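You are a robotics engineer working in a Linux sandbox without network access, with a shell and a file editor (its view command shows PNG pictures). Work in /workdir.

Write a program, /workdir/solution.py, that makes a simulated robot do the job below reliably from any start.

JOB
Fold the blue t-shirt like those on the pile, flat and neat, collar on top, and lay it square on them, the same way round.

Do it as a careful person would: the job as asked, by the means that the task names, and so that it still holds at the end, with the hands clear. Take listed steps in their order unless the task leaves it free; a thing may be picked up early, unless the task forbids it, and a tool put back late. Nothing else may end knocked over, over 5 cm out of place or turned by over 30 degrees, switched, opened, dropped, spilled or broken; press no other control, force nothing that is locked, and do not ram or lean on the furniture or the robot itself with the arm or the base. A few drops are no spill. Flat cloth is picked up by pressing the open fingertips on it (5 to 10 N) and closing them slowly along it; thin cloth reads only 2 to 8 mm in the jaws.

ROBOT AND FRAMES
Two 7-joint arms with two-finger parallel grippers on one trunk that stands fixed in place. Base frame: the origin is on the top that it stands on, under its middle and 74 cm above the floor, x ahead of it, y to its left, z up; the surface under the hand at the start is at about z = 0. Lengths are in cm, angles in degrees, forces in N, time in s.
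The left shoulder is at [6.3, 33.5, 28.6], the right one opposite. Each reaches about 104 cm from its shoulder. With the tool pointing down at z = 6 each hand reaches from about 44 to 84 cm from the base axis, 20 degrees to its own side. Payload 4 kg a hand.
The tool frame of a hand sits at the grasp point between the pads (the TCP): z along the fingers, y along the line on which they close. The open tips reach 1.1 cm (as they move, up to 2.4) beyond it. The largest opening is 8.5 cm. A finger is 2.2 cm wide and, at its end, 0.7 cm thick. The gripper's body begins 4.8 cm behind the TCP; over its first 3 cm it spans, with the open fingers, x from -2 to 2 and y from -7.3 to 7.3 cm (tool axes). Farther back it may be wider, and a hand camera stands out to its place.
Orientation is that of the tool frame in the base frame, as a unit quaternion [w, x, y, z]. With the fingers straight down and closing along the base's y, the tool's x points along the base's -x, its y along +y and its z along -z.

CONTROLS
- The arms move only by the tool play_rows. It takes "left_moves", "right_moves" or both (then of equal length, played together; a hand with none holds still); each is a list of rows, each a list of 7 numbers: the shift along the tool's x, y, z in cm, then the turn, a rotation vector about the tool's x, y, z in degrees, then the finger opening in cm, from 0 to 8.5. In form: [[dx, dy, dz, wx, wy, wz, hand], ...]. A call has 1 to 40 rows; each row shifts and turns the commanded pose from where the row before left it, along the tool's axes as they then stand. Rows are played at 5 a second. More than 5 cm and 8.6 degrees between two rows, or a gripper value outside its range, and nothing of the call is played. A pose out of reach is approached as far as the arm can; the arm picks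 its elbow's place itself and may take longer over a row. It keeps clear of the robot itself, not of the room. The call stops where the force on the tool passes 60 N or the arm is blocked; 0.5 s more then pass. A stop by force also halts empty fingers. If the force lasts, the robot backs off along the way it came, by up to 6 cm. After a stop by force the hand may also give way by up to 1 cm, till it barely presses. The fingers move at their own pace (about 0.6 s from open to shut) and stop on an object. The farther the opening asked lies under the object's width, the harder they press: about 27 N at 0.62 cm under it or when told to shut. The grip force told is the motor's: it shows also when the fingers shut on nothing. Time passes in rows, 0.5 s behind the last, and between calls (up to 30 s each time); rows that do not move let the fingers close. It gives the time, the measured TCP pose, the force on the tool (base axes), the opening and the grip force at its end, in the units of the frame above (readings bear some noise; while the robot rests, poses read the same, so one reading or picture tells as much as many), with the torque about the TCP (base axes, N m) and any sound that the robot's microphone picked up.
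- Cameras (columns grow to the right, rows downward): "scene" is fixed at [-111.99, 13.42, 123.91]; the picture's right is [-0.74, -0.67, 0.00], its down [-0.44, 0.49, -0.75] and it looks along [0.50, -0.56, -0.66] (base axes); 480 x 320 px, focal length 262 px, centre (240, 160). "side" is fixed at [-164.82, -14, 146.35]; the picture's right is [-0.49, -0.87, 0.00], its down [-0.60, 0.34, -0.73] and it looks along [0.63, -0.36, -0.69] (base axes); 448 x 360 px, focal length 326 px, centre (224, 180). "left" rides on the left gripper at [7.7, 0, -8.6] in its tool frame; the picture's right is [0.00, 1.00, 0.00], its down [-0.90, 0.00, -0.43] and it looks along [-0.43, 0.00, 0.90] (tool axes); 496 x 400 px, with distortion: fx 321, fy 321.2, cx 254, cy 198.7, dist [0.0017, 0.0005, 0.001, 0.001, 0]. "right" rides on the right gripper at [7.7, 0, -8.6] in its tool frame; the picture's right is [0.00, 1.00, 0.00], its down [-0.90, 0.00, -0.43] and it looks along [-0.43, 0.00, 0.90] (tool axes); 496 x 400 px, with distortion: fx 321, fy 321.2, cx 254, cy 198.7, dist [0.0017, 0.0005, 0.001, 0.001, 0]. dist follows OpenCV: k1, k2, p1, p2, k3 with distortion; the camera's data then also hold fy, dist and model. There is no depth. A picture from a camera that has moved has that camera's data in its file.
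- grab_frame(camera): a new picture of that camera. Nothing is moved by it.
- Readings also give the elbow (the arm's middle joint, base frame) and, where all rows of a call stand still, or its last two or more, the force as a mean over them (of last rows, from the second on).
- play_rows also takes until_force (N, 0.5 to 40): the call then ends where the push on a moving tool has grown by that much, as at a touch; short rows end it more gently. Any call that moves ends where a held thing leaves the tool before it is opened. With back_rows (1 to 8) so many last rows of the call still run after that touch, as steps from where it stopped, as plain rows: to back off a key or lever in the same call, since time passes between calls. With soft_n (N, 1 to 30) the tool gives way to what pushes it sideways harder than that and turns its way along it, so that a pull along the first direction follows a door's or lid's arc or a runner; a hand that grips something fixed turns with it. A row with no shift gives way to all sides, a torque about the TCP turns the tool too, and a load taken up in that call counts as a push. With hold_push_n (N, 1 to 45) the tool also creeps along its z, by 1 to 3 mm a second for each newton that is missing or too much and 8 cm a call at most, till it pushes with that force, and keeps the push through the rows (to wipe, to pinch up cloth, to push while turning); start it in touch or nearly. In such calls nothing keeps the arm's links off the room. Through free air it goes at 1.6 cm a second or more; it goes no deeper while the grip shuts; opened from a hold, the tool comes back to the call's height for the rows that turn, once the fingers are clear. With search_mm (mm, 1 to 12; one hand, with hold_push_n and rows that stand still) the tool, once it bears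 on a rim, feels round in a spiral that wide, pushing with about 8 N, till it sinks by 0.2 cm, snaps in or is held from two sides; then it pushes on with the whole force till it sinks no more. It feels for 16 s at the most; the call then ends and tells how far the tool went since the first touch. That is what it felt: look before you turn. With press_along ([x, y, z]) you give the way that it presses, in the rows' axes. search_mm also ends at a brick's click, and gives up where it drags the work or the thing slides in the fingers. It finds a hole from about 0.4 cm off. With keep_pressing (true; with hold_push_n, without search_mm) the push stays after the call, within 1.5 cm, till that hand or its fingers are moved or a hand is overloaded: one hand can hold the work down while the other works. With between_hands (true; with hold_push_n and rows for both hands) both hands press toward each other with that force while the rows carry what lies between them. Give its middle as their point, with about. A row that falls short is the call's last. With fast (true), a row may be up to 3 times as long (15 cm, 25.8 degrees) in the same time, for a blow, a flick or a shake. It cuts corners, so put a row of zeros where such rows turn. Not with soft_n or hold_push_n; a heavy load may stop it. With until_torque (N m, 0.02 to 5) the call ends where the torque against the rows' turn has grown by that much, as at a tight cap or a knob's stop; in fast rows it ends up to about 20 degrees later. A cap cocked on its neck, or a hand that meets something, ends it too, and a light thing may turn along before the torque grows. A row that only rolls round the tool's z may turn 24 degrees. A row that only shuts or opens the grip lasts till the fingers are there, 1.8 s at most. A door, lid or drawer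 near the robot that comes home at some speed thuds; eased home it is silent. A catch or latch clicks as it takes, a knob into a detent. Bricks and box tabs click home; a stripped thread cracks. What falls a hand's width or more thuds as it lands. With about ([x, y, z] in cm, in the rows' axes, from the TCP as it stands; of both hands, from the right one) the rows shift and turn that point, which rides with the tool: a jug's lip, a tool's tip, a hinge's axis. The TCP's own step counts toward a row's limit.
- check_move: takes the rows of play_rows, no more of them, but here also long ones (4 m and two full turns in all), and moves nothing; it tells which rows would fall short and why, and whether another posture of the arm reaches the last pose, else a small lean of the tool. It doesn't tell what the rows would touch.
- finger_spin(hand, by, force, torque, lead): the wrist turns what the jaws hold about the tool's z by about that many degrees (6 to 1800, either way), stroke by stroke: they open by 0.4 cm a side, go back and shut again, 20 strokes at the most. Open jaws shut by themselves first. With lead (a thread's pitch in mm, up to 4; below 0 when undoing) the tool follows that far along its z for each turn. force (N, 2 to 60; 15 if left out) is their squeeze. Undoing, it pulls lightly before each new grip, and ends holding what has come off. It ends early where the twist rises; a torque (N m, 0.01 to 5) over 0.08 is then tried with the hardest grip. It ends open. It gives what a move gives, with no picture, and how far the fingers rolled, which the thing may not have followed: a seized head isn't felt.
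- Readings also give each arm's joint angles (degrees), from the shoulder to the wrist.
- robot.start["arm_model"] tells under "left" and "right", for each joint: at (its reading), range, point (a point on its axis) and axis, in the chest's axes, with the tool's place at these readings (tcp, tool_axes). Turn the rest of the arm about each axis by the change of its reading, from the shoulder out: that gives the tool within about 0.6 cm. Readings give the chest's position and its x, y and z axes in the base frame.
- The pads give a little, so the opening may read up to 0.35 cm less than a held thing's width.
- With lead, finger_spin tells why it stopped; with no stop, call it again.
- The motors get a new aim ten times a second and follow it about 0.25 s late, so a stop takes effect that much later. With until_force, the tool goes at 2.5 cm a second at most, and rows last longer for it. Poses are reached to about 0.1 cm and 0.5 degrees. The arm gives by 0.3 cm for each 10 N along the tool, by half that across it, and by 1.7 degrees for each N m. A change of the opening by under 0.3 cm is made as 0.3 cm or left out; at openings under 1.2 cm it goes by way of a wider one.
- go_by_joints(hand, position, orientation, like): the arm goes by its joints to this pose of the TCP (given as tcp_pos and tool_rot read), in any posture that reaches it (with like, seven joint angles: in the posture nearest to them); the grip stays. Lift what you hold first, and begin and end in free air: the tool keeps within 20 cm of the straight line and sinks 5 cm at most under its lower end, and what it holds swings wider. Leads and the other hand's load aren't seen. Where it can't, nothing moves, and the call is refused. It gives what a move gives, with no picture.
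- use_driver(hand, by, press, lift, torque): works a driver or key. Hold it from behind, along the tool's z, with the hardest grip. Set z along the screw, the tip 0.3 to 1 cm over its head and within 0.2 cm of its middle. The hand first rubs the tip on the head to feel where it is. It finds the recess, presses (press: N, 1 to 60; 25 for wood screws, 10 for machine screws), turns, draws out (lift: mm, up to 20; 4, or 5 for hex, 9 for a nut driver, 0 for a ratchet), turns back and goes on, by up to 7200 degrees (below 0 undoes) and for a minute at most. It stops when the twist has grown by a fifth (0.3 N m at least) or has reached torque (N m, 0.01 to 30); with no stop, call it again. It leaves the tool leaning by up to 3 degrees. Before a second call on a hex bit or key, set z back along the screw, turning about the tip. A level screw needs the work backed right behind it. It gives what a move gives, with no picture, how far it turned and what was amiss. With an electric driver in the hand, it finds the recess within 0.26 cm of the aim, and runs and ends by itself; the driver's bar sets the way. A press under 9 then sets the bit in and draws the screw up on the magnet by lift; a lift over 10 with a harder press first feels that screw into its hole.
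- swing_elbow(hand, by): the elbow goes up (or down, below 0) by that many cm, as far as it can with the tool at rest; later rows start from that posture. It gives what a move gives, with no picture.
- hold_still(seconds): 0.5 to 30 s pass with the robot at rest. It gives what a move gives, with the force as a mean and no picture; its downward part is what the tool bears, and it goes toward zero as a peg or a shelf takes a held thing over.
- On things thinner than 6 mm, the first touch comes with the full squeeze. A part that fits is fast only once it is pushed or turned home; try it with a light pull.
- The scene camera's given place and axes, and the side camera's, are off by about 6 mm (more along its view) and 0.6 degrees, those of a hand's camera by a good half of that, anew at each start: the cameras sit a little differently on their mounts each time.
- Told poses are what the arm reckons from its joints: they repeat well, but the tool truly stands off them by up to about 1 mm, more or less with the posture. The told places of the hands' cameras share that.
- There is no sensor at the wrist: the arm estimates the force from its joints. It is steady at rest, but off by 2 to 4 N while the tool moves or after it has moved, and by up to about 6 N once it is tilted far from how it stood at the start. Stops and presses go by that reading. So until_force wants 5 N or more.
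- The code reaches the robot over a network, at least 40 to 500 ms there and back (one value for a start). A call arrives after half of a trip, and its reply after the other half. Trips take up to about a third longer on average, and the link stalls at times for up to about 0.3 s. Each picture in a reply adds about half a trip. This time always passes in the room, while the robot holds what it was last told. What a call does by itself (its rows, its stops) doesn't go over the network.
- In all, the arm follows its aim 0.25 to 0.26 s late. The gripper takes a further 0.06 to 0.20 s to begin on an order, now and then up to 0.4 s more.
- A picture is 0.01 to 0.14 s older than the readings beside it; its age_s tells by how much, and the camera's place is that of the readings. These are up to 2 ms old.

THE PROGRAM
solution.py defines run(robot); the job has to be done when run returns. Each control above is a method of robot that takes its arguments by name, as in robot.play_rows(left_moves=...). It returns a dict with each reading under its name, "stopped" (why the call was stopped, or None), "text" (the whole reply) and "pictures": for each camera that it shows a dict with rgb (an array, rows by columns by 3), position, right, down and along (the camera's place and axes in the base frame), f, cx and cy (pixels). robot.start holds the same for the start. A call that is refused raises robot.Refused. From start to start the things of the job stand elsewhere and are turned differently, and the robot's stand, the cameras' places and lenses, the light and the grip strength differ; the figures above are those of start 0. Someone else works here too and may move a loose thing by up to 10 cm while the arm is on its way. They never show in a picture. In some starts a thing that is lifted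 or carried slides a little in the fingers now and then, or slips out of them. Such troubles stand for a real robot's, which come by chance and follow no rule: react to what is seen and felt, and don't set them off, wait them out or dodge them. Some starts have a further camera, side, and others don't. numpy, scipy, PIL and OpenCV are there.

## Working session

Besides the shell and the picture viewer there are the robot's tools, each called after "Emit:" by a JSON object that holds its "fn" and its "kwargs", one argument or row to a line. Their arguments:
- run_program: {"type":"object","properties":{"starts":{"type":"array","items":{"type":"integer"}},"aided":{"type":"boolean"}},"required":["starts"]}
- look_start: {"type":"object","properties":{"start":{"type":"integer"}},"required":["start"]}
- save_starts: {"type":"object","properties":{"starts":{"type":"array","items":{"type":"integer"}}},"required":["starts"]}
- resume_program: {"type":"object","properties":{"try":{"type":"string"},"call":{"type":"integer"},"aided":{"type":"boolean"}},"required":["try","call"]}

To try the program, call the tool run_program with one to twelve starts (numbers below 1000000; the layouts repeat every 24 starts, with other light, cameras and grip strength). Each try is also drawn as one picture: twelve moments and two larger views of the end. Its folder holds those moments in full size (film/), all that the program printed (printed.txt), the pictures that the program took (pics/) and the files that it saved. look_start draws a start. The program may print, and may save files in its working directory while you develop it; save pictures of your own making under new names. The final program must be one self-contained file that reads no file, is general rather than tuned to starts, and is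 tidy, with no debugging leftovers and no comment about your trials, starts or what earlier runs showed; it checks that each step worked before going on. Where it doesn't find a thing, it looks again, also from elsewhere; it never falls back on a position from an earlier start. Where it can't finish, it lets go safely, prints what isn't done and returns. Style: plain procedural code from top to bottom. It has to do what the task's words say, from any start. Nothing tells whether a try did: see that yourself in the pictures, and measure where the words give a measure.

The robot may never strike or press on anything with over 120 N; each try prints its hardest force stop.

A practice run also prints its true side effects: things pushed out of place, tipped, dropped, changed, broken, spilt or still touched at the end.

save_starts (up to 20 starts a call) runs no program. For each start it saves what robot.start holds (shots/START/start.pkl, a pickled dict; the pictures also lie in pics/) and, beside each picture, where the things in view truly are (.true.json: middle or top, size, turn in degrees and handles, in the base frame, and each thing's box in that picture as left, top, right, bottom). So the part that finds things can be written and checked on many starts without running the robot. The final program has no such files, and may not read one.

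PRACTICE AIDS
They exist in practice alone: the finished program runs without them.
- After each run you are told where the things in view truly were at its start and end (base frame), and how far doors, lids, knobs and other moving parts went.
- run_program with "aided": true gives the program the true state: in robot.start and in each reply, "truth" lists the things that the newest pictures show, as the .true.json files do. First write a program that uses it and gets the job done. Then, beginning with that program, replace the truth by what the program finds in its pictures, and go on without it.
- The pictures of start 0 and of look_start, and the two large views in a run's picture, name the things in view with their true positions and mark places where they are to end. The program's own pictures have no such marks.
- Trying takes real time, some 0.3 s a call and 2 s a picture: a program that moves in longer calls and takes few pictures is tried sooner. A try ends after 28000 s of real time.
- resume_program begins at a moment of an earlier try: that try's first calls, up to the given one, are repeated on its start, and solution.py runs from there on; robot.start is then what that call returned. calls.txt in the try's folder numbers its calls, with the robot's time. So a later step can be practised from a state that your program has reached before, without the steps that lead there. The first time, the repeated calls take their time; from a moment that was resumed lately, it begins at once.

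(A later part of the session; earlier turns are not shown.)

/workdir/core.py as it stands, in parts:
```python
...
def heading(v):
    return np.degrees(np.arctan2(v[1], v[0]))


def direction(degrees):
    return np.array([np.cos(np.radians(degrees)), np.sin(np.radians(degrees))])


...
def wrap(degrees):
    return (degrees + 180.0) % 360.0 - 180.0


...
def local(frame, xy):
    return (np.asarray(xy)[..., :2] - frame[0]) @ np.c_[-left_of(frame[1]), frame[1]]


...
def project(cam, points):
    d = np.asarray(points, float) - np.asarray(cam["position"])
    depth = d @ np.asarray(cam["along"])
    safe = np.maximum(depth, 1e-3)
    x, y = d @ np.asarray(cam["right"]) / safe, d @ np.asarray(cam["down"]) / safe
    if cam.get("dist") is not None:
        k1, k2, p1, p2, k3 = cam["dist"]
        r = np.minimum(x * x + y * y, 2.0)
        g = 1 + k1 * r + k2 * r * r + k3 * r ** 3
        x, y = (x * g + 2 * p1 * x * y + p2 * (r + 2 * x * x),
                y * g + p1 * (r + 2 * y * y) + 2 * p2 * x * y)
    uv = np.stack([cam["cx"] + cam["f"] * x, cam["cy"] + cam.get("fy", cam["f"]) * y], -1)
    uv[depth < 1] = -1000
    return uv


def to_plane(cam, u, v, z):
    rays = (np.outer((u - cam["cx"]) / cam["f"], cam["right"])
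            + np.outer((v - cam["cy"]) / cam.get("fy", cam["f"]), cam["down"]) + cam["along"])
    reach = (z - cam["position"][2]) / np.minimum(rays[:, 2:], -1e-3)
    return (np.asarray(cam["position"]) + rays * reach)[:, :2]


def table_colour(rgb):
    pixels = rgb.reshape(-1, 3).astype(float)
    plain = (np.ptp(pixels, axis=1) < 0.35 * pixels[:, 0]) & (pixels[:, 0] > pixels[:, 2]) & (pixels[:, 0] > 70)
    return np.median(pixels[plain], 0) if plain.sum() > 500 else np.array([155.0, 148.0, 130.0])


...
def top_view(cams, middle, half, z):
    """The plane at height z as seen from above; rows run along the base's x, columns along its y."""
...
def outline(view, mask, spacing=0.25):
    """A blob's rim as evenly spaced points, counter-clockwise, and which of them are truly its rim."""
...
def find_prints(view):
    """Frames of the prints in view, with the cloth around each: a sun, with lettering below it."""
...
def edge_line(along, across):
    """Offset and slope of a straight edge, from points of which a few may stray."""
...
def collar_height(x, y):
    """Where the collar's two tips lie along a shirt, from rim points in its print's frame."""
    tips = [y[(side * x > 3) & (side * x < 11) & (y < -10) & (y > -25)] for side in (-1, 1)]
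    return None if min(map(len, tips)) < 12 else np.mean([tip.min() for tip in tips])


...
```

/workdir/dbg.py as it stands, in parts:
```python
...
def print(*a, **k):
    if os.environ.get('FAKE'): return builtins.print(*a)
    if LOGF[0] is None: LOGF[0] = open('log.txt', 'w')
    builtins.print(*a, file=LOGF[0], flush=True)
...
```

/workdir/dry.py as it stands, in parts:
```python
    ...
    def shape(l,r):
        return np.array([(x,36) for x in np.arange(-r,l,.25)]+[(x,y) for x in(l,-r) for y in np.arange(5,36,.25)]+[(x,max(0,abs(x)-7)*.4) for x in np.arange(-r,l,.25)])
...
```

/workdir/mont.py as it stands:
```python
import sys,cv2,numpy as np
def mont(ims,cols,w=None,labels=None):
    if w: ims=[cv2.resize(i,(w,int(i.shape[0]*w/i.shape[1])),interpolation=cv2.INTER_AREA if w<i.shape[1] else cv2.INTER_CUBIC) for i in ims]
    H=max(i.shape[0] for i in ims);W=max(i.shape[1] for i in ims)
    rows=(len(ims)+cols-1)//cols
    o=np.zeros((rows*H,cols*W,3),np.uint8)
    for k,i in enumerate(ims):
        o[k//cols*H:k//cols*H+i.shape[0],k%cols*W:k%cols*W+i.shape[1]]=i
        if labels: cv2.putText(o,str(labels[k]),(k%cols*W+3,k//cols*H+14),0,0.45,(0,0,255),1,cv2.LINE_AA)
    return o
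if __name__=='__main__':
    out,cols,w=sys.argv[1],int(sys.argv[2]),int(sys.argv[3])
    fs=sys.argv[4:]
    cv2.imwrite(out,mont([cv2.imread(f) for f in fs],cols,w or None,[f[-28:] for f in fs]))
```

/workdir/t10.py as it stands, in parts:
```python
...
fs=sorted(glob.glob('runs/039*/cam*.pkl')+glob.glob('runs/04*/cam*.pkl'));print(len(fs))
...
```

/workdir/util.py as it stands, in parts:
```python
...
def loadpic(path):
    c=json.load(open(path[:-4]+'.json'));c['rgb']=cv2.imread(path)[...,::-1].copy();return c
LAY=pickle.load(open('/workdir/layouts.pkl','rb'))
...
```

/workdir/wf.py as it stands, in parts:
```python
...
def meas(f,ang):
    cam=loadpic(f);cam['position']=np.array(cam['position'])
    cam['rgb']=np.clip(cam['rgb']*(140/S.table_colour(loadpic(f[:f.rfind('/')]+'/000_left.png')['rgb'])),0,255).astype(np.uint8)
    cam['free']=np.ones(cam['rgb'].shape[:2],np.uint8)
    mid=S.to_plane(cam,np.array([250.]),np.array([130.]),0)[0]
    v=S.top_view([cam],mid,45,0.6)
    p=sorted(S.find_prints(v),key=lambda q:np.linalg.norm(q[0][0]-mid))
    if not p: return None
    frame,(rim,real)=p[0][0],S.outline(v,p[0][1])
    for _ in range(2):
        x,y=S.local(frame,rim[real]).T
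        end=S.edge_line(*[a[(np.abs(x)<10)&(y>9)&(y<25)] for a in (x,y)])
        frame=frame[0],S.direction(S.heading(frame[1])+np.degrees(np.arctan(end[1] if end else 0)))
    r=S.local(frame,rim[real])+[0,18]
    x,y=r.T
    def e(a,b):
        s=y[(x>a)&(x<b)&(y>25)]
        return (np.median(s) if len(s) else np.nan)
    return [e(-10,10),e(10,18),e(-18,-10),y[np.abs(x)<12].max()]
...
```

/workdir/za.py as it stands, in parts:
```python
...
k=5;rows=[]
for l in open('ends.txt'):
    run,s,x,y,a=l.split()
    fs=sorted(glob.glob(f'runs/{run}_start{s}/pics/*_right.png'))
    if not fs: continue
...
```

View /workdir/v/b.png

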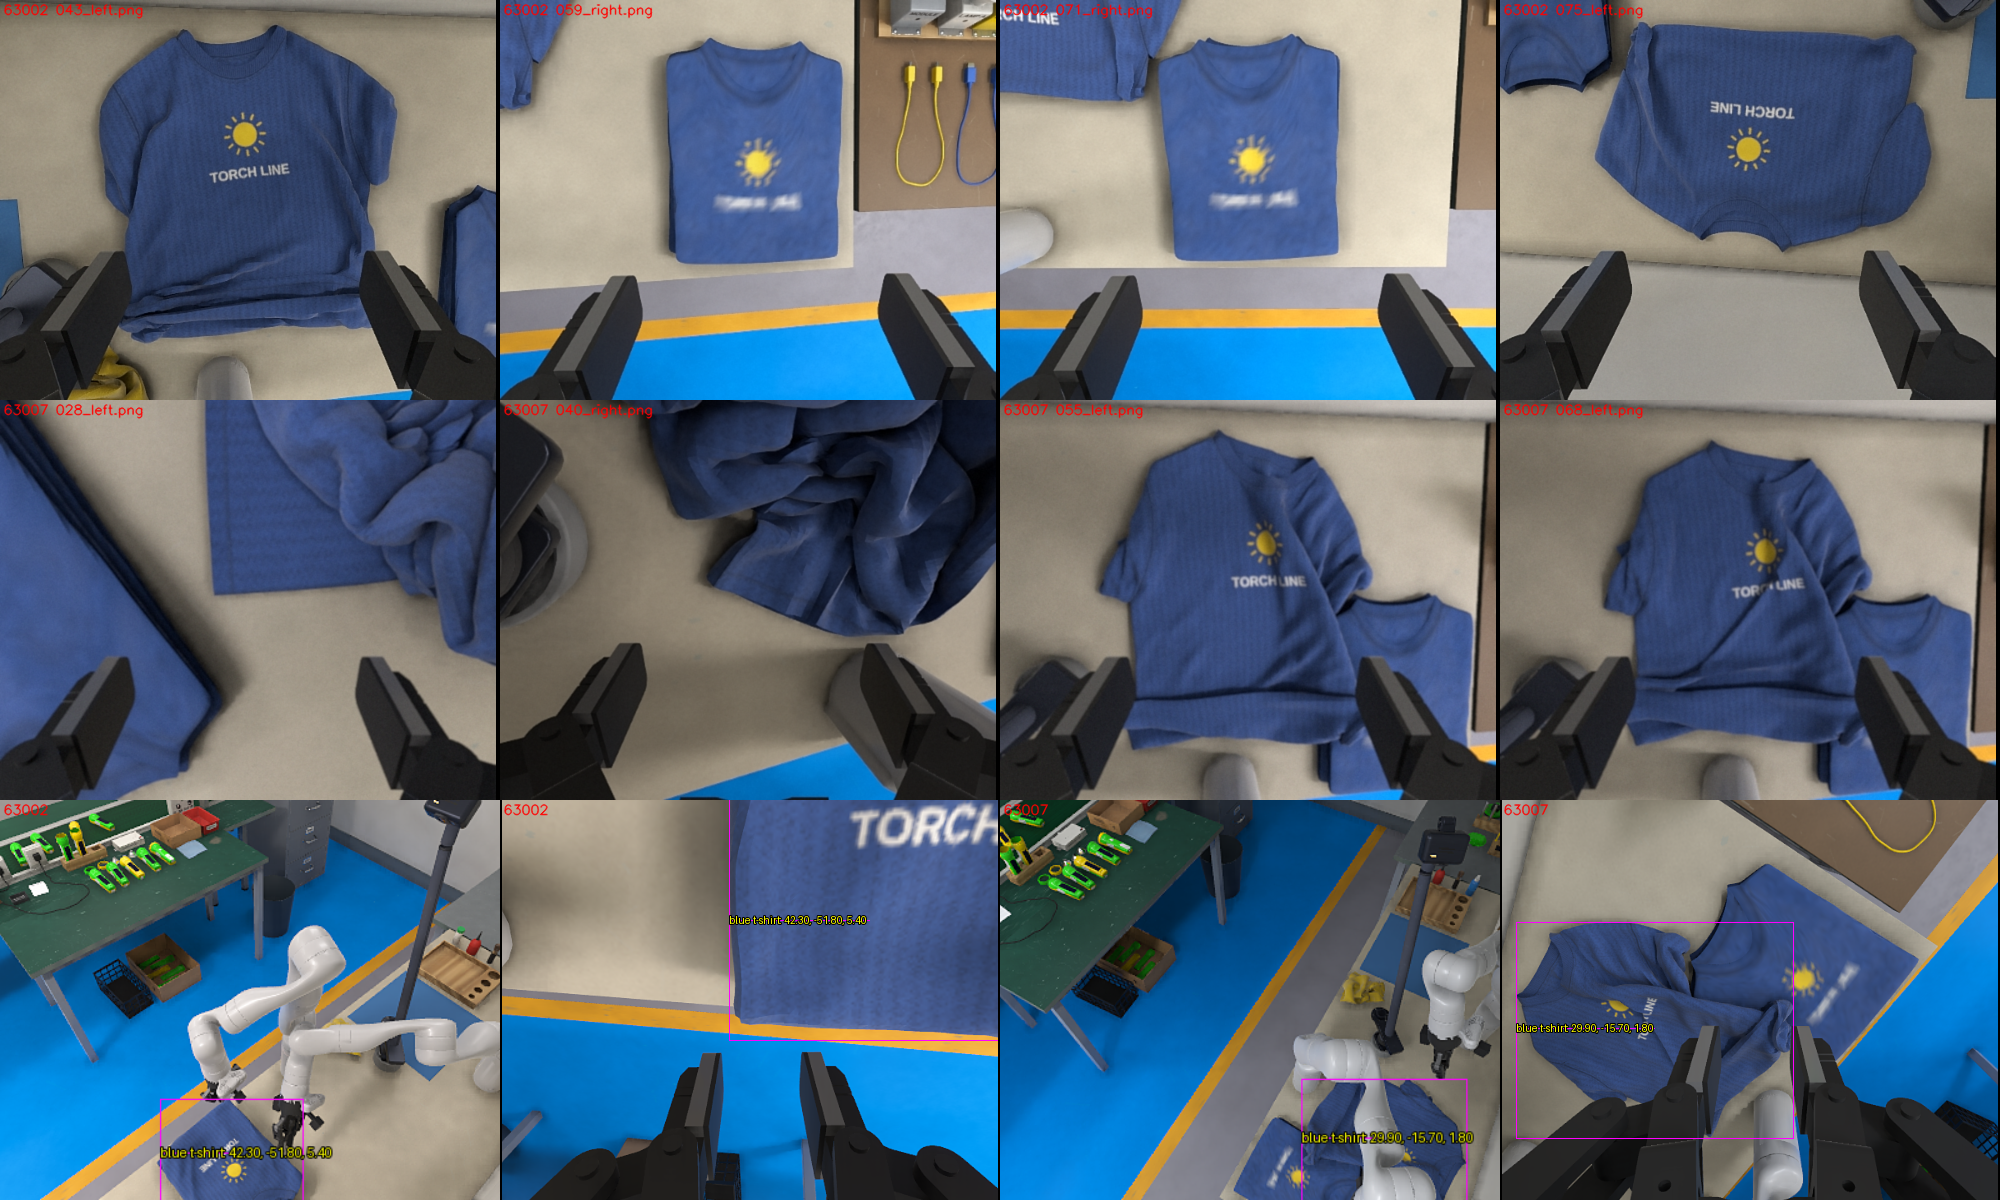

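View /workdir/v/a.png

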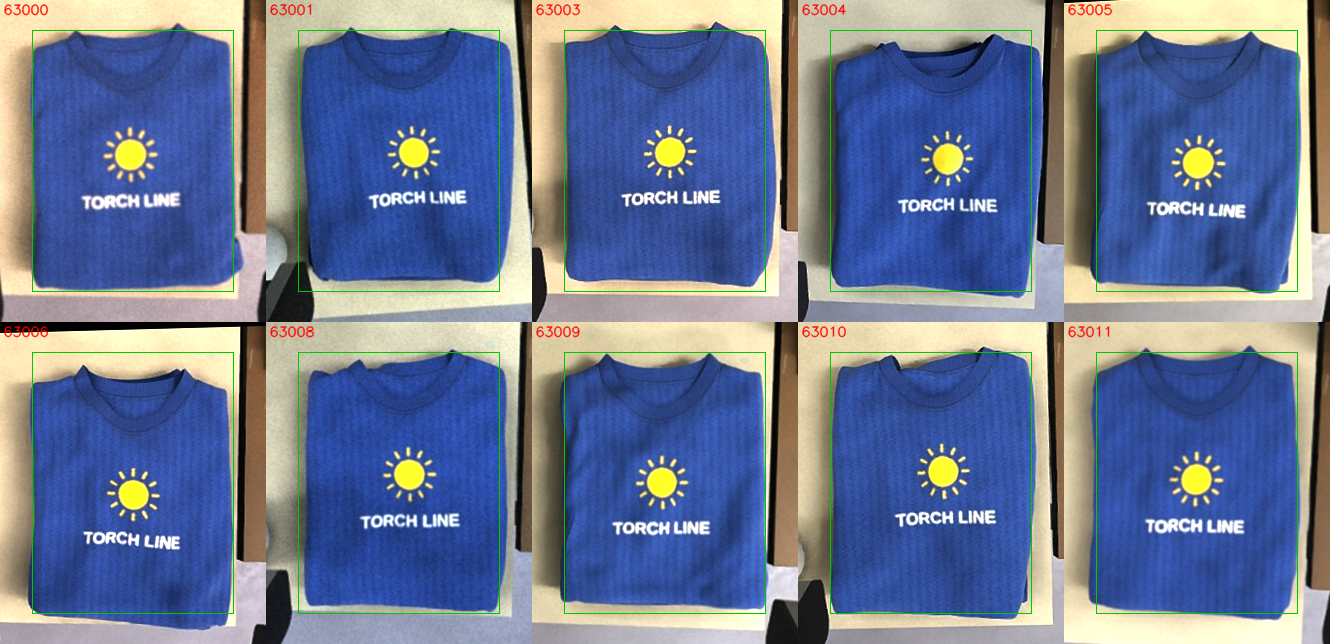

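```bash
cd /workdir && for s in 63009 63004 63005; do tail -34 runs/075_start$s/calls.txt | head -18 | awk '{printf "%s %s %.1f; ", $1,$4,$2-p; p=$2}'; echo; done; cat > rg.py <<'E'
import glob,pickle,sys
from util import *
import util
src=open('core.py').read();exec(src)
def prep(f):
    c=loadpic(f);w=table_colour(c['rgb']);c['rgb']=np.clip(c['rgb']*(140/w),0,255).astype(np.uint8);c['position']=np.array(c['position'])
    fr=np.ones(c['rgb'].shape[:2],np.uint8);fr[250:,:150]=0;fr[250:,350:]=0;c['free']=fr;return c
def seen(f,z,folded=True):
    c=prep(f);mid=to_plane(c,np.array([250.]),np.array([150.]),0)[0];v=top_view([c],mid,45,z)
    p=sorted(find_prints(v),key=lambda q:np.linalg.norm(q[0][0]-mid))[0];frame,(rim,real)=p[0],outline(v,p[1]);raw=frame
    for _ in range(2*folded):
        x,y=local(frame,rim[real]).T;e=edge_line(*[a[(abs(x)<10)&(y>9)&(y<25)] for a in (x,y)])
        frame=frame[0],direction(heading(frame[1])+np.degrees(np.arctan(e[1] if e else 0)))
    return frame,local(frame,rim[real]),raw
def one(l):
    run,s,x,y,a=l.split();fs=sorted(glob.glob(f'runs/{run}_start{s}/pics/*_left.png')+glob.glob(f'runs/{run}_start{s}/pics/*_right.png'),key=lambda f:f.split('/')[-1])
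    A=LAY[int(s)%24]['a']>20;n=direction(45 if A else 0)
    try:
        i=max(k for k,f in enumerate(fs) if f.endswith('left.png'))
        sf,rim,raw=seen(fs[i],0.6);pf=seen(fs[i-1],3.1)[0];ef,er,eraw=seen(fs[-1],5.2)
        length=np.median(rim[(abs(rim[:,0])<10)&(rim[:,1]>7),1])+18
        tipy=collar_height(*rim.T)
        T=(np.array([float(x),float(y)]),-direction(float(a)+90))
        d=local(pf,sf[0]);e=local(T,ef[0]);endy=e[1]+np.median(er[(abs(er[:,0])<10)&(er[:,1]>7),1])
        side=[np.abs(rim[(sg*rim[:,0]>7)&(rim[:,1]>12)&(rim[:,1]<17),0]).max() if ((sg*rim[:,0]>7)&(rim[:,1]>12)&(rim[:,1]<17)).any() else np.nan for sg in (1,-1)]
        return [int(run),int(s),int(s)%24,A,d[0],d[1],wrap(heading(sf[1])-heading(pf[1])),wrap(heading(raw[1])-heading(sf[1])),length,tipy+18,*side,e[0],e[1],endy,wrap(heading(eraw[1])-heading(T[1]))]
    except Exception as ex: return None
from multiprocessing import Pool
R=np.array([r for r in Pool(8).map(one,open('ends.txt').read().strip().split('\n')) if r],float);np.save('rg.npy',R)
np.set_printoptions(linewidth=200,suppress=True,precision=1,threshold=99999)
print('run s L A dx dy ang rawang length tipy sl sr | ex ey endy erot');print(R[np.argsort(-(R[:,13]+R[:,14]))][:14]);print(np.nanmean(R[R[:,3]==1],0));print(np.nanmean(R[R[:,3]==0],0));print(np.nanstd(R,0))
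E
time python3 rg.py; python3 - <<E
from util import *
import glob,os
ims=[];names=[]
for d in sorted(glob.glob('runs/0[4-7]*')):
    s=int(d.split('start')[1])
    if s%24!=7 or int(d[5:8])<44: continue
    rs=sorted(glob.glob(d+'/pics/*_right.png'));ls=sorted(glob.glob(d+'/pics/*_left.png'))
    if len(rs)<4: continue
    r=rs[3];nx=[f for f in ls if f>r]
    if not nx: continue
    ims+=[cv2.imread(r),cv2.imread(nx[0])];names+=[d[5:],'']
cv2.imwrite('v/b.png',mont(ims,4,None,names))
E
```

```text
47 play_rows 121.0; 48 play_rows 2.3; 49 grab_frame 0.2; 50 play_rows 3.2; 51 play_rows 2.4; 52 grab_frame 0.2; 53 play_rows 5.8; 54 swing_elbow 1.5; 55 play_rows 3.4; 56 hold_still 1.2; 57 play_rows 7.1; 58 hold_still 1.3; 59 play_rows 9.4; 60 play_rows 3.4; 61 play_rows 3.7; 62 play_rows 2.9; 63 play_rows 9.1; 64 play_rows 8.2; 
54 grab_frame 129.9; 55 swing_elbow 2.1; 56 play_rows 2.8; 57 play_rows 2.4; 58 grab_frame 0.1; 59 play_rows 5.7; 60 swing_elbow 1.4; 61 play_rows 3.6; 62 hold_still 1.1; 63 play_rows 7.2; 64 hold_still 1.3; 65 play_rows 8.8; 66 play_rows 2.5; 67 play_rows 2.8; 68 play_rows 3.6; 69 go_by_joints 3.6; 70 play_rows 8.9; 71 play_rows 8.1; 
48 play_rows 132.8; 49 play_rows 2.4; 50 play_rows 3.6; 51 grab_frame 0.4; 52 play_rows 2.7; 53 play_rows 3.5; 54 grab_frame 0.4; 55 play_rows 6.1; 56 swing_elbow 1.3; 57 play_rows 3.6; 58 hold_still 1.4; 59 play_rows 7.1; 60 hold_still 1.5; 61 play_rows 9.2; 62 play_rows 3.5; 63 play_rows 2.7; 64 play_rows 3.0; 65 play_rows 10.0; 
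run s L A dx dy ang rawang length tipy sl sr | ex ey endy erot
[[   75.  63006.      6.      1.     33.1   -30.    -12.2     0.8    36.      0.8    23.9    25.      0.      1.6    19.7    -4.5]
 [   69.  62038.     22.      1.     36.    -30.3    -8.1    -1.8    36.5     0.1    24.2    23.4    -0.2     0.5    20.1    -4.7]
 [   58.  61023.     15.      0.     48.3   -12.6    -7.7     3.5    36.2    -0.3    23.2    25.4    -1.4     0.6    19.2     1.1]
 [   57.  61015.      7.      1.     24.7   -27.4    -0.8    -2.9    32.7     0.6    23.     40.6    -0.      1.5    18.2     0.1]
 [   55.  60010.     10.      0.     56.8    -2.4     5.8     0.2    34.5     0.5    19.7    23.4    -1.6     0.4    19.3     0.3]
 [   47.    218.      2.      1.     35.9   -29.9    -6.9    -1.3    34.3    -0.4    22.9    28.6    -0.9     1.6    17.7    -1.7]
 [   57.  61013.      5.      1.     38.    -23.7    -1.6    -1.4    36.3    -0.1    23.3    25.3    -0.4     0.3    18.9    -2.4]
 [   57.  61019.     11.      1.     36.5   -22.3    -9.3    -0.3    35.      0.     23.6    45.3    -0.      0.7    18.3    -1.1]
 [   68.  62025.      9.      1.     34.5   -30.7    -8.6    -2.8    36.8     1.5    25.     23.     -0.3    -0.2    19.     -3.2]
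 [   46.    209.     17.      0.     45.6    -6.5     1.1    -0.9    35.1     0.9    24.2    23.2    -0.3     0.9    17.8    -0.2]
 [   47.    212.     20.      0.     48.     -8.3     0.4    -0.8    35.1    -0.7    24.2    24.1    -0.9     0.7    17.8     0.1]
 [   69.  62037.     21.      0.     46.3    -8.3    -4.5     2.2    36.     -0.7    23.3    25.1    -0.9     0.2    18.2     0.8]
 [   53.  50035.     19.      1.     35.6   -24.1    -7.9     1.3    35.6    -0.7    23.8    44.1     0.8     0.3    18.      1.9]
 [   53.  50063.     23.      1.     35.4   -29.     -9.2     0.2    36.     -0.5    23.5    25.6    -0.8    -0.     18.3    -1.1]]
[   57.3 40662.2    11.2     1.     34.5   -25.6    -8.5    -0.3    35.9    -0.2    23.7    32.3    -0.2    -0.7    17.6    -0.4]
[   57.7 40173.7    10.7     0.     42.1    -6.8    -1.5     0.4    35.9    -0.1    23.4    24.2    -0.6    -0.6    17.7     0.7]
[    9.7 27496.3     6.9     0.5     9.7     9.8     4.8     1.6     0.7     0.6     1.1     8.6     0.8     0.8     0.6     1.5]
real	0m11.810s
user	0m18.136s
sys	0m4.706s
```

View /workdir/v/b.png

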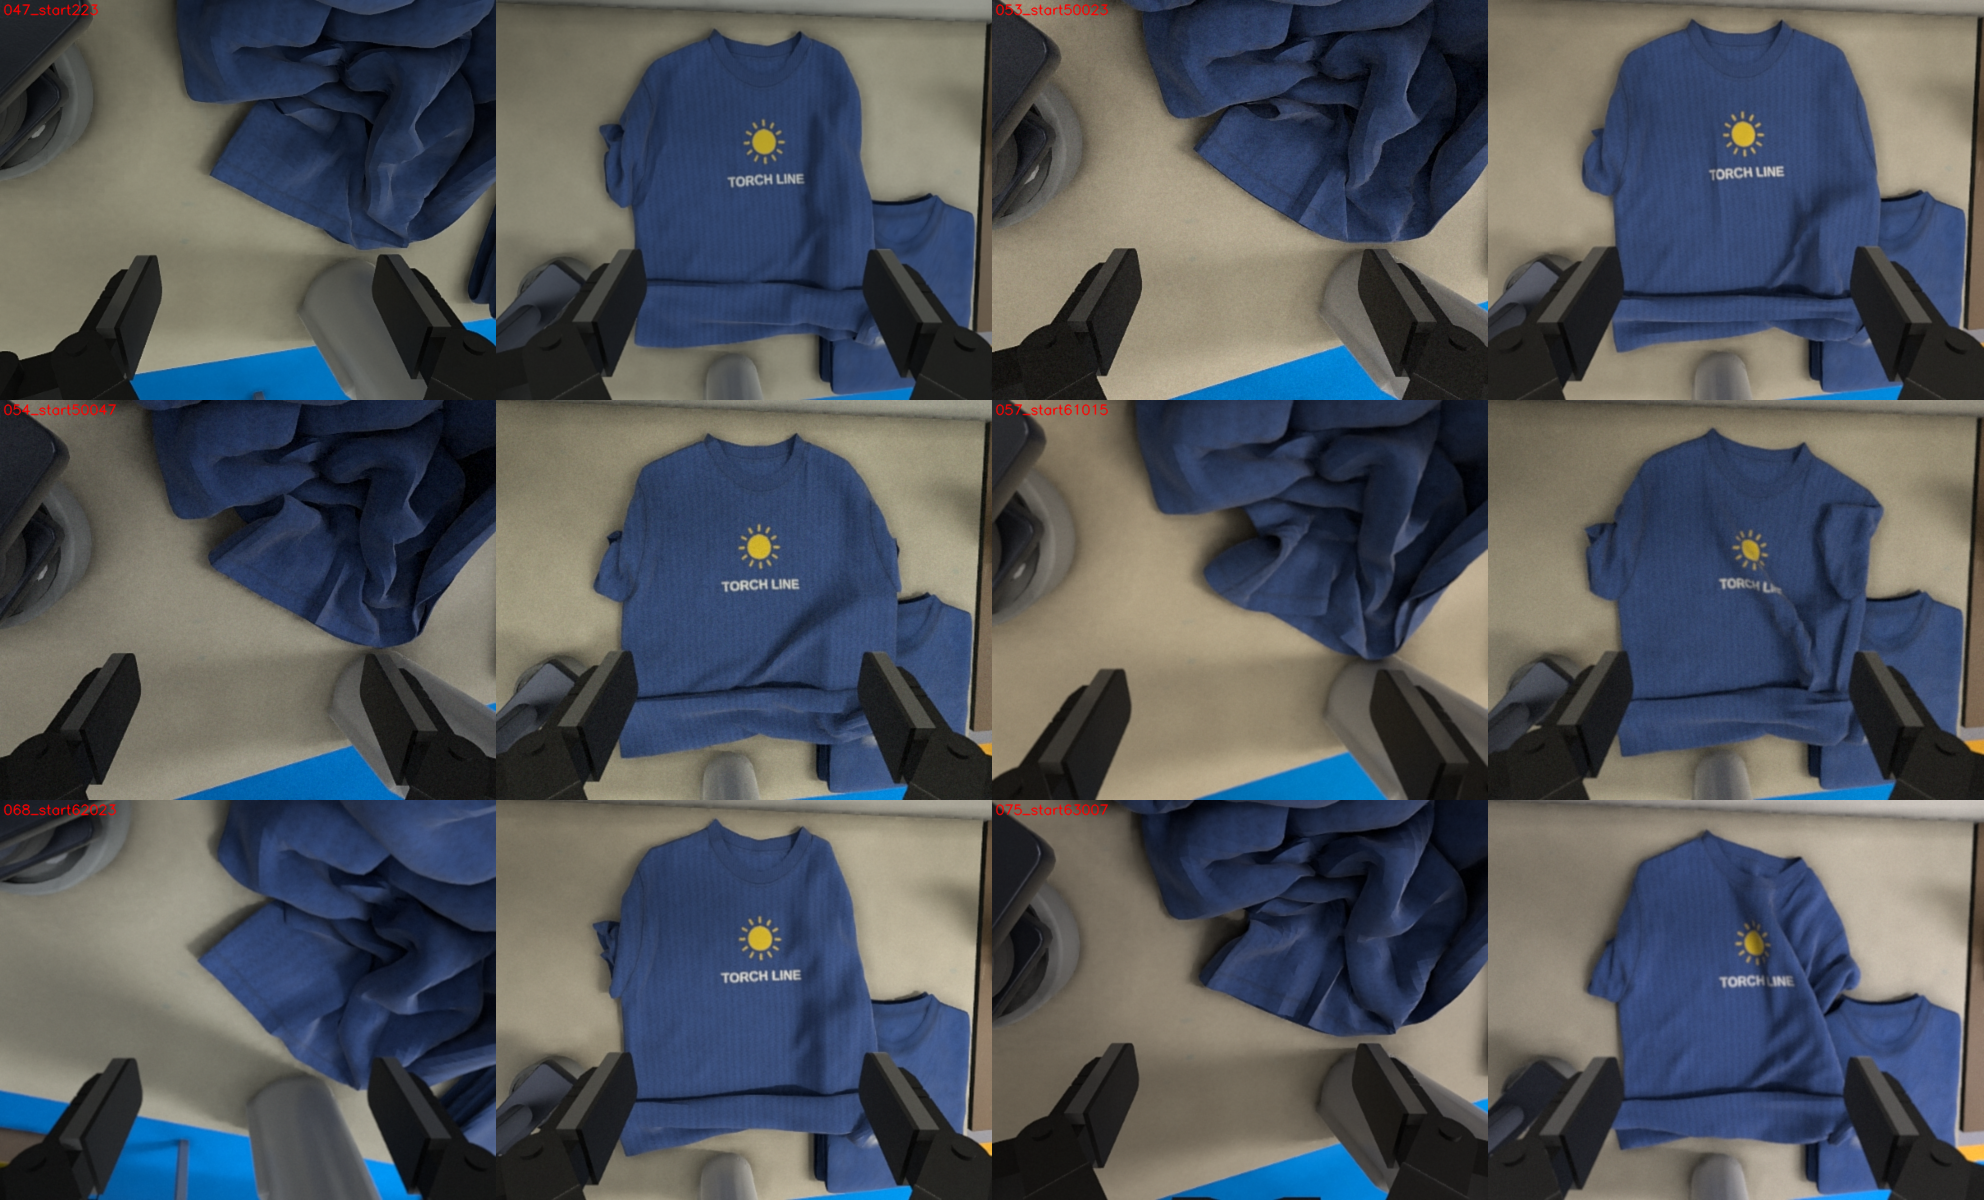

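```bash
cd /workdir && python3 - <<'E'
import numpy as np
np.set_printoptions(linewidth=200,suppress=True,precision=1,threshold=99999)
R=np.load('rg.npy');A=R[R[:,3]==1];A=A[np.argsort(A[:,5])]
print('run s L A dx dy ang rawang length tipy sl sr | ex ey endy erot')
for r in A: print(int(r[0]),int(r[1]),'L%d'%r[2],r[4:10],r[12:])
for nm,S in (('A',A),('B',R[R[:,3]==0])):
  for j,n in ((13,'ey'),(14,'endy'),(15,'erot'),(12,'ex')):
    X=np.c_[np.ones(len(S)),S[:,[4,5,6,7,8,9]]-np.nanmean(S[:,[4,5,6,7,8,9]],0)];ok=np.isfinite(X).all(1)&np.isfinite(S[:,j]);X=X[ok];y=S[ok,j]
    b=np.linalg.lstsq(X,y,rcond=None)[0];r=y-X@b;se=np.sqrt(np.diag(np.linalg.inv(X.T@X))*r.var())
    print(nm,n,' '.join('%.2f(%.0f)'%(u,u/v) for u,v in zip(b,se)),'sd %.2f->%.2f'%(y.std(),r.std()))
E
```

```text
run s L A dx dy ang rawang length tipy sl sr | ex ey endy erot
53 50100 L12 [ 34.6 -31.9 -12.7  -0.1  35.4   1.4] [ 0.7  0.3 17.9 -0.1]
47 214 L22 [ 33.5 -31.1 -16.1   2.   35.9   0.7] [-0.5 -0.4 17.7  3. ]
68 62025 L9 [ 34.5 -30.7  -8.6  -2.8  36.8   1.5] [-0.3 -0.2 19.  -3.2]
69 62038 L22 [ 36.  -30.3  -8.1  -1.8  36.5   0.1] [-0.2  0.5 20.1 -4.7]
75 63006 L6 [ 33.1 -30.  -12.2   0.8  36.    0.8] [ 0.   1.6 19.7 -4.5]
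47 218 L2 [ 35.9 -29.9  -6.9  -1.3  34.3  -0.4] [-0.9  1.6 17.7 -1.7]
48 12012 L12 [ 34.4 -29.7 -11.3  -0.   36.7  -0.6] [-1.2 -0.9 18.2 -1.8]
58 61020 L12 [ 34.3 -29.7 -14.6   0.6  35.5   1. ] [ 0.6 -1.2 17.   2.3]
53 50023 L7 [ 26.4 -29.5   0.1   1.2  35.2   0.1] [-0.5 -0.3 17.   1.5]
47 220 L4 [ 33.4 -29.5 -12.7   0.2  36.5  -0.5] [ 0.6 -0.3 18.2 -1.2]
75 63004 L4 [ 35.9 -29.3 -10.7   0.9  36.    1.9] [-2.3 -0.4 18.1 -0.5]
57 61014 L6 [ 35.3 -29.3 -10.5  -0.5  36.5   0.4] [-0.3 -1.8 17.9 -1.7]
57 61012 L4 [ 35.  -29.1 -11.3  -0.2  36.5  -0.7] [-0.4 -0.8 17.8 -2.3]
53 50063 L23 [ 35.4 -29.   -9.2   0.2  36.   -0.5] [-0.8 -0.  18.3 -1.1]
47 223 L7 [ 24.5 -29.   -0.2  -0.8  35.4  -0.3] [-1.1 -0.3 17.5  1.3]
48 7007 L23 [ 34.1 -29.  -11.8  -0.6  36.2  -0.1] [ 1.  -1.6 16.8 -1.5]
47 216 L0 [ 34.  -28.9 -13.3  -0.1  36.    0.7] [ 0.3 -1.4 17.1 -0.5]
53 50020 L4 [ 34.8 -28.9  -9.2  -1.3  36.2  -0.5] [ 1.3 -1.3 17.4 -0.6]
75 63009 L9 [ 35.  -28.8 -10.2   0.   35.2  -0. ] [ 0.5 -0.1 17.2 -0.1]
68 62023 L7 [ 24.  -28.8  -2.1   1.2  36.9  -1. ] [-0.  -1.2 17.6  1.4]
46 204 L12 [ 34.6 -28.7 -10.5  -1.6  36.3  -0.3] [ 0.5 -1.3 17.3 -0.4]
48 10010 L2 [ 35.2 -28.5  -7.8  -0.5  36.5   0.3] [-0.8 -1.7 17.2 -1.4]
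69 62028 L12 [ 34.1 -28.5 -10.   -1.   36.4   0.7] [-1.5 -1.2 17.1  0.3]
47 215 L23 [ 34.2 -28.5 -13.9  -0.6  34.9  -0.5] [-0.9 -0.3 17.3  0.2]
68 62018 L2 [ 35.4 -28.4  -6.6   0.1  35.2   0.4] [ 0.4 -0.3 17.  -1.9]
68 62016 L0 [ 34.2 -28.3  -9.5  -2.1  36.4  -0.6] [-0.4 -1.4 17.2  0.1]
53 50014 L22 [ 35.5 -28.2  -9.7   0.6  36.3  -0.3] [ 0.  -0.4 17.9  0.2]
48 6006 L6 [ 35.2 -28.1  -9.6   0.6  35.8  -0.8] [-0.  -0.8 16.9  0. ]
47 222 L6 [ 34.4 -28.   -9.2  -2.3  36.2  -0.3] [ 1.2 -1.1 17.6 -0.2]
68 62020 L4 [ 35.7 -28.   -9.6  -0.4  35.5  -0.6] [-1.  -0.2 17.3 -0.6]
58 61026 L18 [ 36.1 -27.8  -5.7  -2.6  35.5   1.7] [ 0.6 -0.7 17.4  0.1]
58 61030 L22 [ 35.8 -27.8 -10.1   1.7  35.5  -0.5] [ 0.4 -1.2 17.1  1.8]
75 63000 L0 [ 35.6 -27.7  -7.3  -0.3  36.9  -1.2] [ 0.4 -0.9 17.9  1.6]
48 9009 L9 [ 34.  -27.6 -11.6  -0.9  35.   -0.1] [ 0.3 -0.5 17.7 -1.5]
57 61008 L0 [ 35.3 -27.4  -9.7   0.2  36.4  -1. ] [ 0.4 -0.9 17.7 -2.4]
57 61015 L7 [ 24.7 -27.4  -0.8  -2.9  32.7   0.6] [-0.   1.5 18.2  0.1]
69 62039 L23 [ 35.2 -27.3 -12.9   2.6  36.3  -0.6] [ 1.  -1.6 17.1  0.8]
57 61010 L2 [ 34.6 -27.   -7.2  -1.8  36.6  -0.2] [-0.7 -0.8 17.4 -1.1]
68 62022 L6 [ 35.7 -26.9  -9.3  -0.9  36.2  -0.4] [-0.5 -1.  17.6 -2. ]
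46 206 L14 [ 35.4 -26.  -12.8   2.   36.7  -1. ] [-0.7 -0.7 17.9  2.9]
58 61031 L23 [ 37.1 -25.6 -12.6   1.3  35.9   0. ] [-2.6 -0.6 17.4  0.2]
57 61017 L9 [ 37.2 -25.4  -6.8   0.7  35.5  -0.7] [-0.9 -0.4 17.7  0. ]
53 50045 L5 [ 36.  -25.1  -9.5   1.3  36.1   0.1] [-0.5 -0.2 17.7  0. ]
46 201 L9 [ 36.5 -24.9  -8.3  -0.4  36.1  -0.4] [-0.5 -1.3 17.4  0.5]
68 62027 L11 [ 34.3 -24.6  -9.3   0.5  35.9  -0.7] [ 0.5 -0.6 17.6 -1.1]
53 50082 L18 [ 37.9 -24.5  -7.2   1.   36.4  -0.4] [-0.8 -1.6 17.  -0. ]
69 62034 L18 [ 36.6 -24.2  -8.1   1.3  36.1  -0.6] [-0.7 -0.9 17.3  0.5]
53 50035 L19 [ 35.6 -24.1  -7.9   1.3  35.6  -0.7] [ 0.8  0.3 18.   1.9]
58 61022 L14 [ 35.5 -23.8  -7.6  -0.5  36.4  -0.8] [ 1.  -1.3 17.3  0.5]
75 63005 L5 [ 37.2 -23.8  -5.7  -1.7  34.8  -0.2] [-0.1  0.2 17.6 -2.6]
69 62030 L14 [ 37.6 -23.8  -5.2  -0.9  36.8  -0.7] [ 0.3 -1.7 17.5  0.4]
57 61013 L5 [ 38.  -23.7  -1.6  -1.4  36.3  -0.1] [-0.4  0.3 18.9 -2.4]
46 203 L11 [ 35.8 -23.4  -9.5   1.4  35.8   0. ] [ 0.6 -0.8 17.4  0.1]
46 210 L18 [ 35.7 -23.4  -6.8  -0.7  36.4  -0.9] [-0.1 -0.5 17.6 -1.3]
48 11011 L19 [ 34.8 -23.2 -10.2  -1.1  36.   -0.8] [-0.2 -1.6 16.9  0.7]
69 62035 L19 [ 35.8 -23.  -10.5   1.5  35.7  -0.4] [ 0.  -0.4 17.4 -0.5]
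55 60019 L19 [ 36.2 -22.9 -10.4  -0.2  36.6  -0.8] [ 0.1 -2.6 16.5 -0.6]
75 63011 L11 [ 35.  -22.8 -10.3  -0.4  36.4  -0.6] [ 0.2 -0.5 18.4 -1.2]
47 221 L5 [ 35.9 -22.7  -6.   -1.   35.4  -0.6] [ 0.5 -1.2 16.7 -1.9]
48 5005 L13 [ 38.2 -22.7  -6.7  -0.4  36.4  -0.3] [-1.8 -0.6 18.5 -0.8]
68 62021 L5 [ 36.8 -22.7  -4.8   2.   36.5  -0.6] [-0.3 -1.9 17.1  2.8]
57 61019 L11 [ 36.5 -22.3  -9.3  -0.3  35.    0. ] [-0.   0.7 18.3 -1.1]
46 211 L19 [ 34.6 -21.9 -13.2   1.8  36.2  -0.3] [ 0.8 -1.2 17.3 -0.3]
46 205 L13 [ 36.3 -21.4 -10.2   0.2  36.   -0.2] [-1.2 -0.3 17.5 -1.1]
69 62029 L13 [ 35.8 -20.3  -6.3   0.8  36.9  -1.2] [ 1.  -1.3 17.8 -0. ]
53 50053 L13 [ 37.1 -20.   -5.9   0.2  34.8  -0.5] [-0.9 -0.7 16.9 -1.1]
58 61021 L13 [ 37.5 -18.3  -6.7  -0.8  35.5  -0.1] [-1.  -1.3 17.1 -1.7]
69 62032 L16 [ 37.1 -17.5  -5.2  -1.3  36.5  -0.2] [ 0.  -1.4 17.5 -1.5]
48 8008 L16 [ 37.2 -17.   -3.3  -1.4  36.3  -0.4] [ 0.  -0.5 17.8  0.6]
46 208 L16 [ 36.2 -16.9  -7.4   0.3  35.6  -0.6] [ 0.3 -1.  17.  -0.2]
58 61024 L16 [ 37.6 -16.9  -5.3  -0.3  35.4  -0.4] [-0.5 -0.1 17.7  0.3]
55 60004 L4 [ 2.3 -0.2 -0.9 -9.1 34.4 -0.6] [-2.   0.4 16.9  1.1]
A ey -0.67(-9) -0.01(-0) -0.03(-1) 0.02(1) -0.03(-0) -0.60(-5) 0.11(1) sd 0.79->0.62
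A endy 17.59(259) 0.01(1) -0.03(-2) 0.02(1) -0.07(-1) 0.19(2) 0.20(2) sd 0.63->0.58
A erot -0.40(-3) -0.15(-4) 0.05(1) 0.01(0) 0.57(5) -0.05(-0) -0.08(-0) sd 1.49->1.25
A ex -0.18(-2) 0.02(1) -0.03(-1) -0.02(-1) -0.02(-0) -0.00(-0) -0.26(-2) sd 0.81->0.77
B ey -0.63(-7) -0.02(-1) -0.18(-2) 0.14(2) 0.25(3) -1.13(-7) -0.09(-1) sd 0.83->0.50
B endy 17.65(186) -0.01(-1) -0.15(-2) 0.16(2) 0.21(2) -0.06(-0) 0.02(0) sd 0.62->0.56
B erot 0.68(4) -0.06(-2) -0.17(-1) 0.05(0) 0.34(2) 0.36(1) 0.88(3) sd 1.36->0.90
B ex -0.62(-5) 0.03(2) 0.14(1) -0.12(-1) -0.22(-2) 0.29(1) -0.06(-0) sd 0.78->0.70
```

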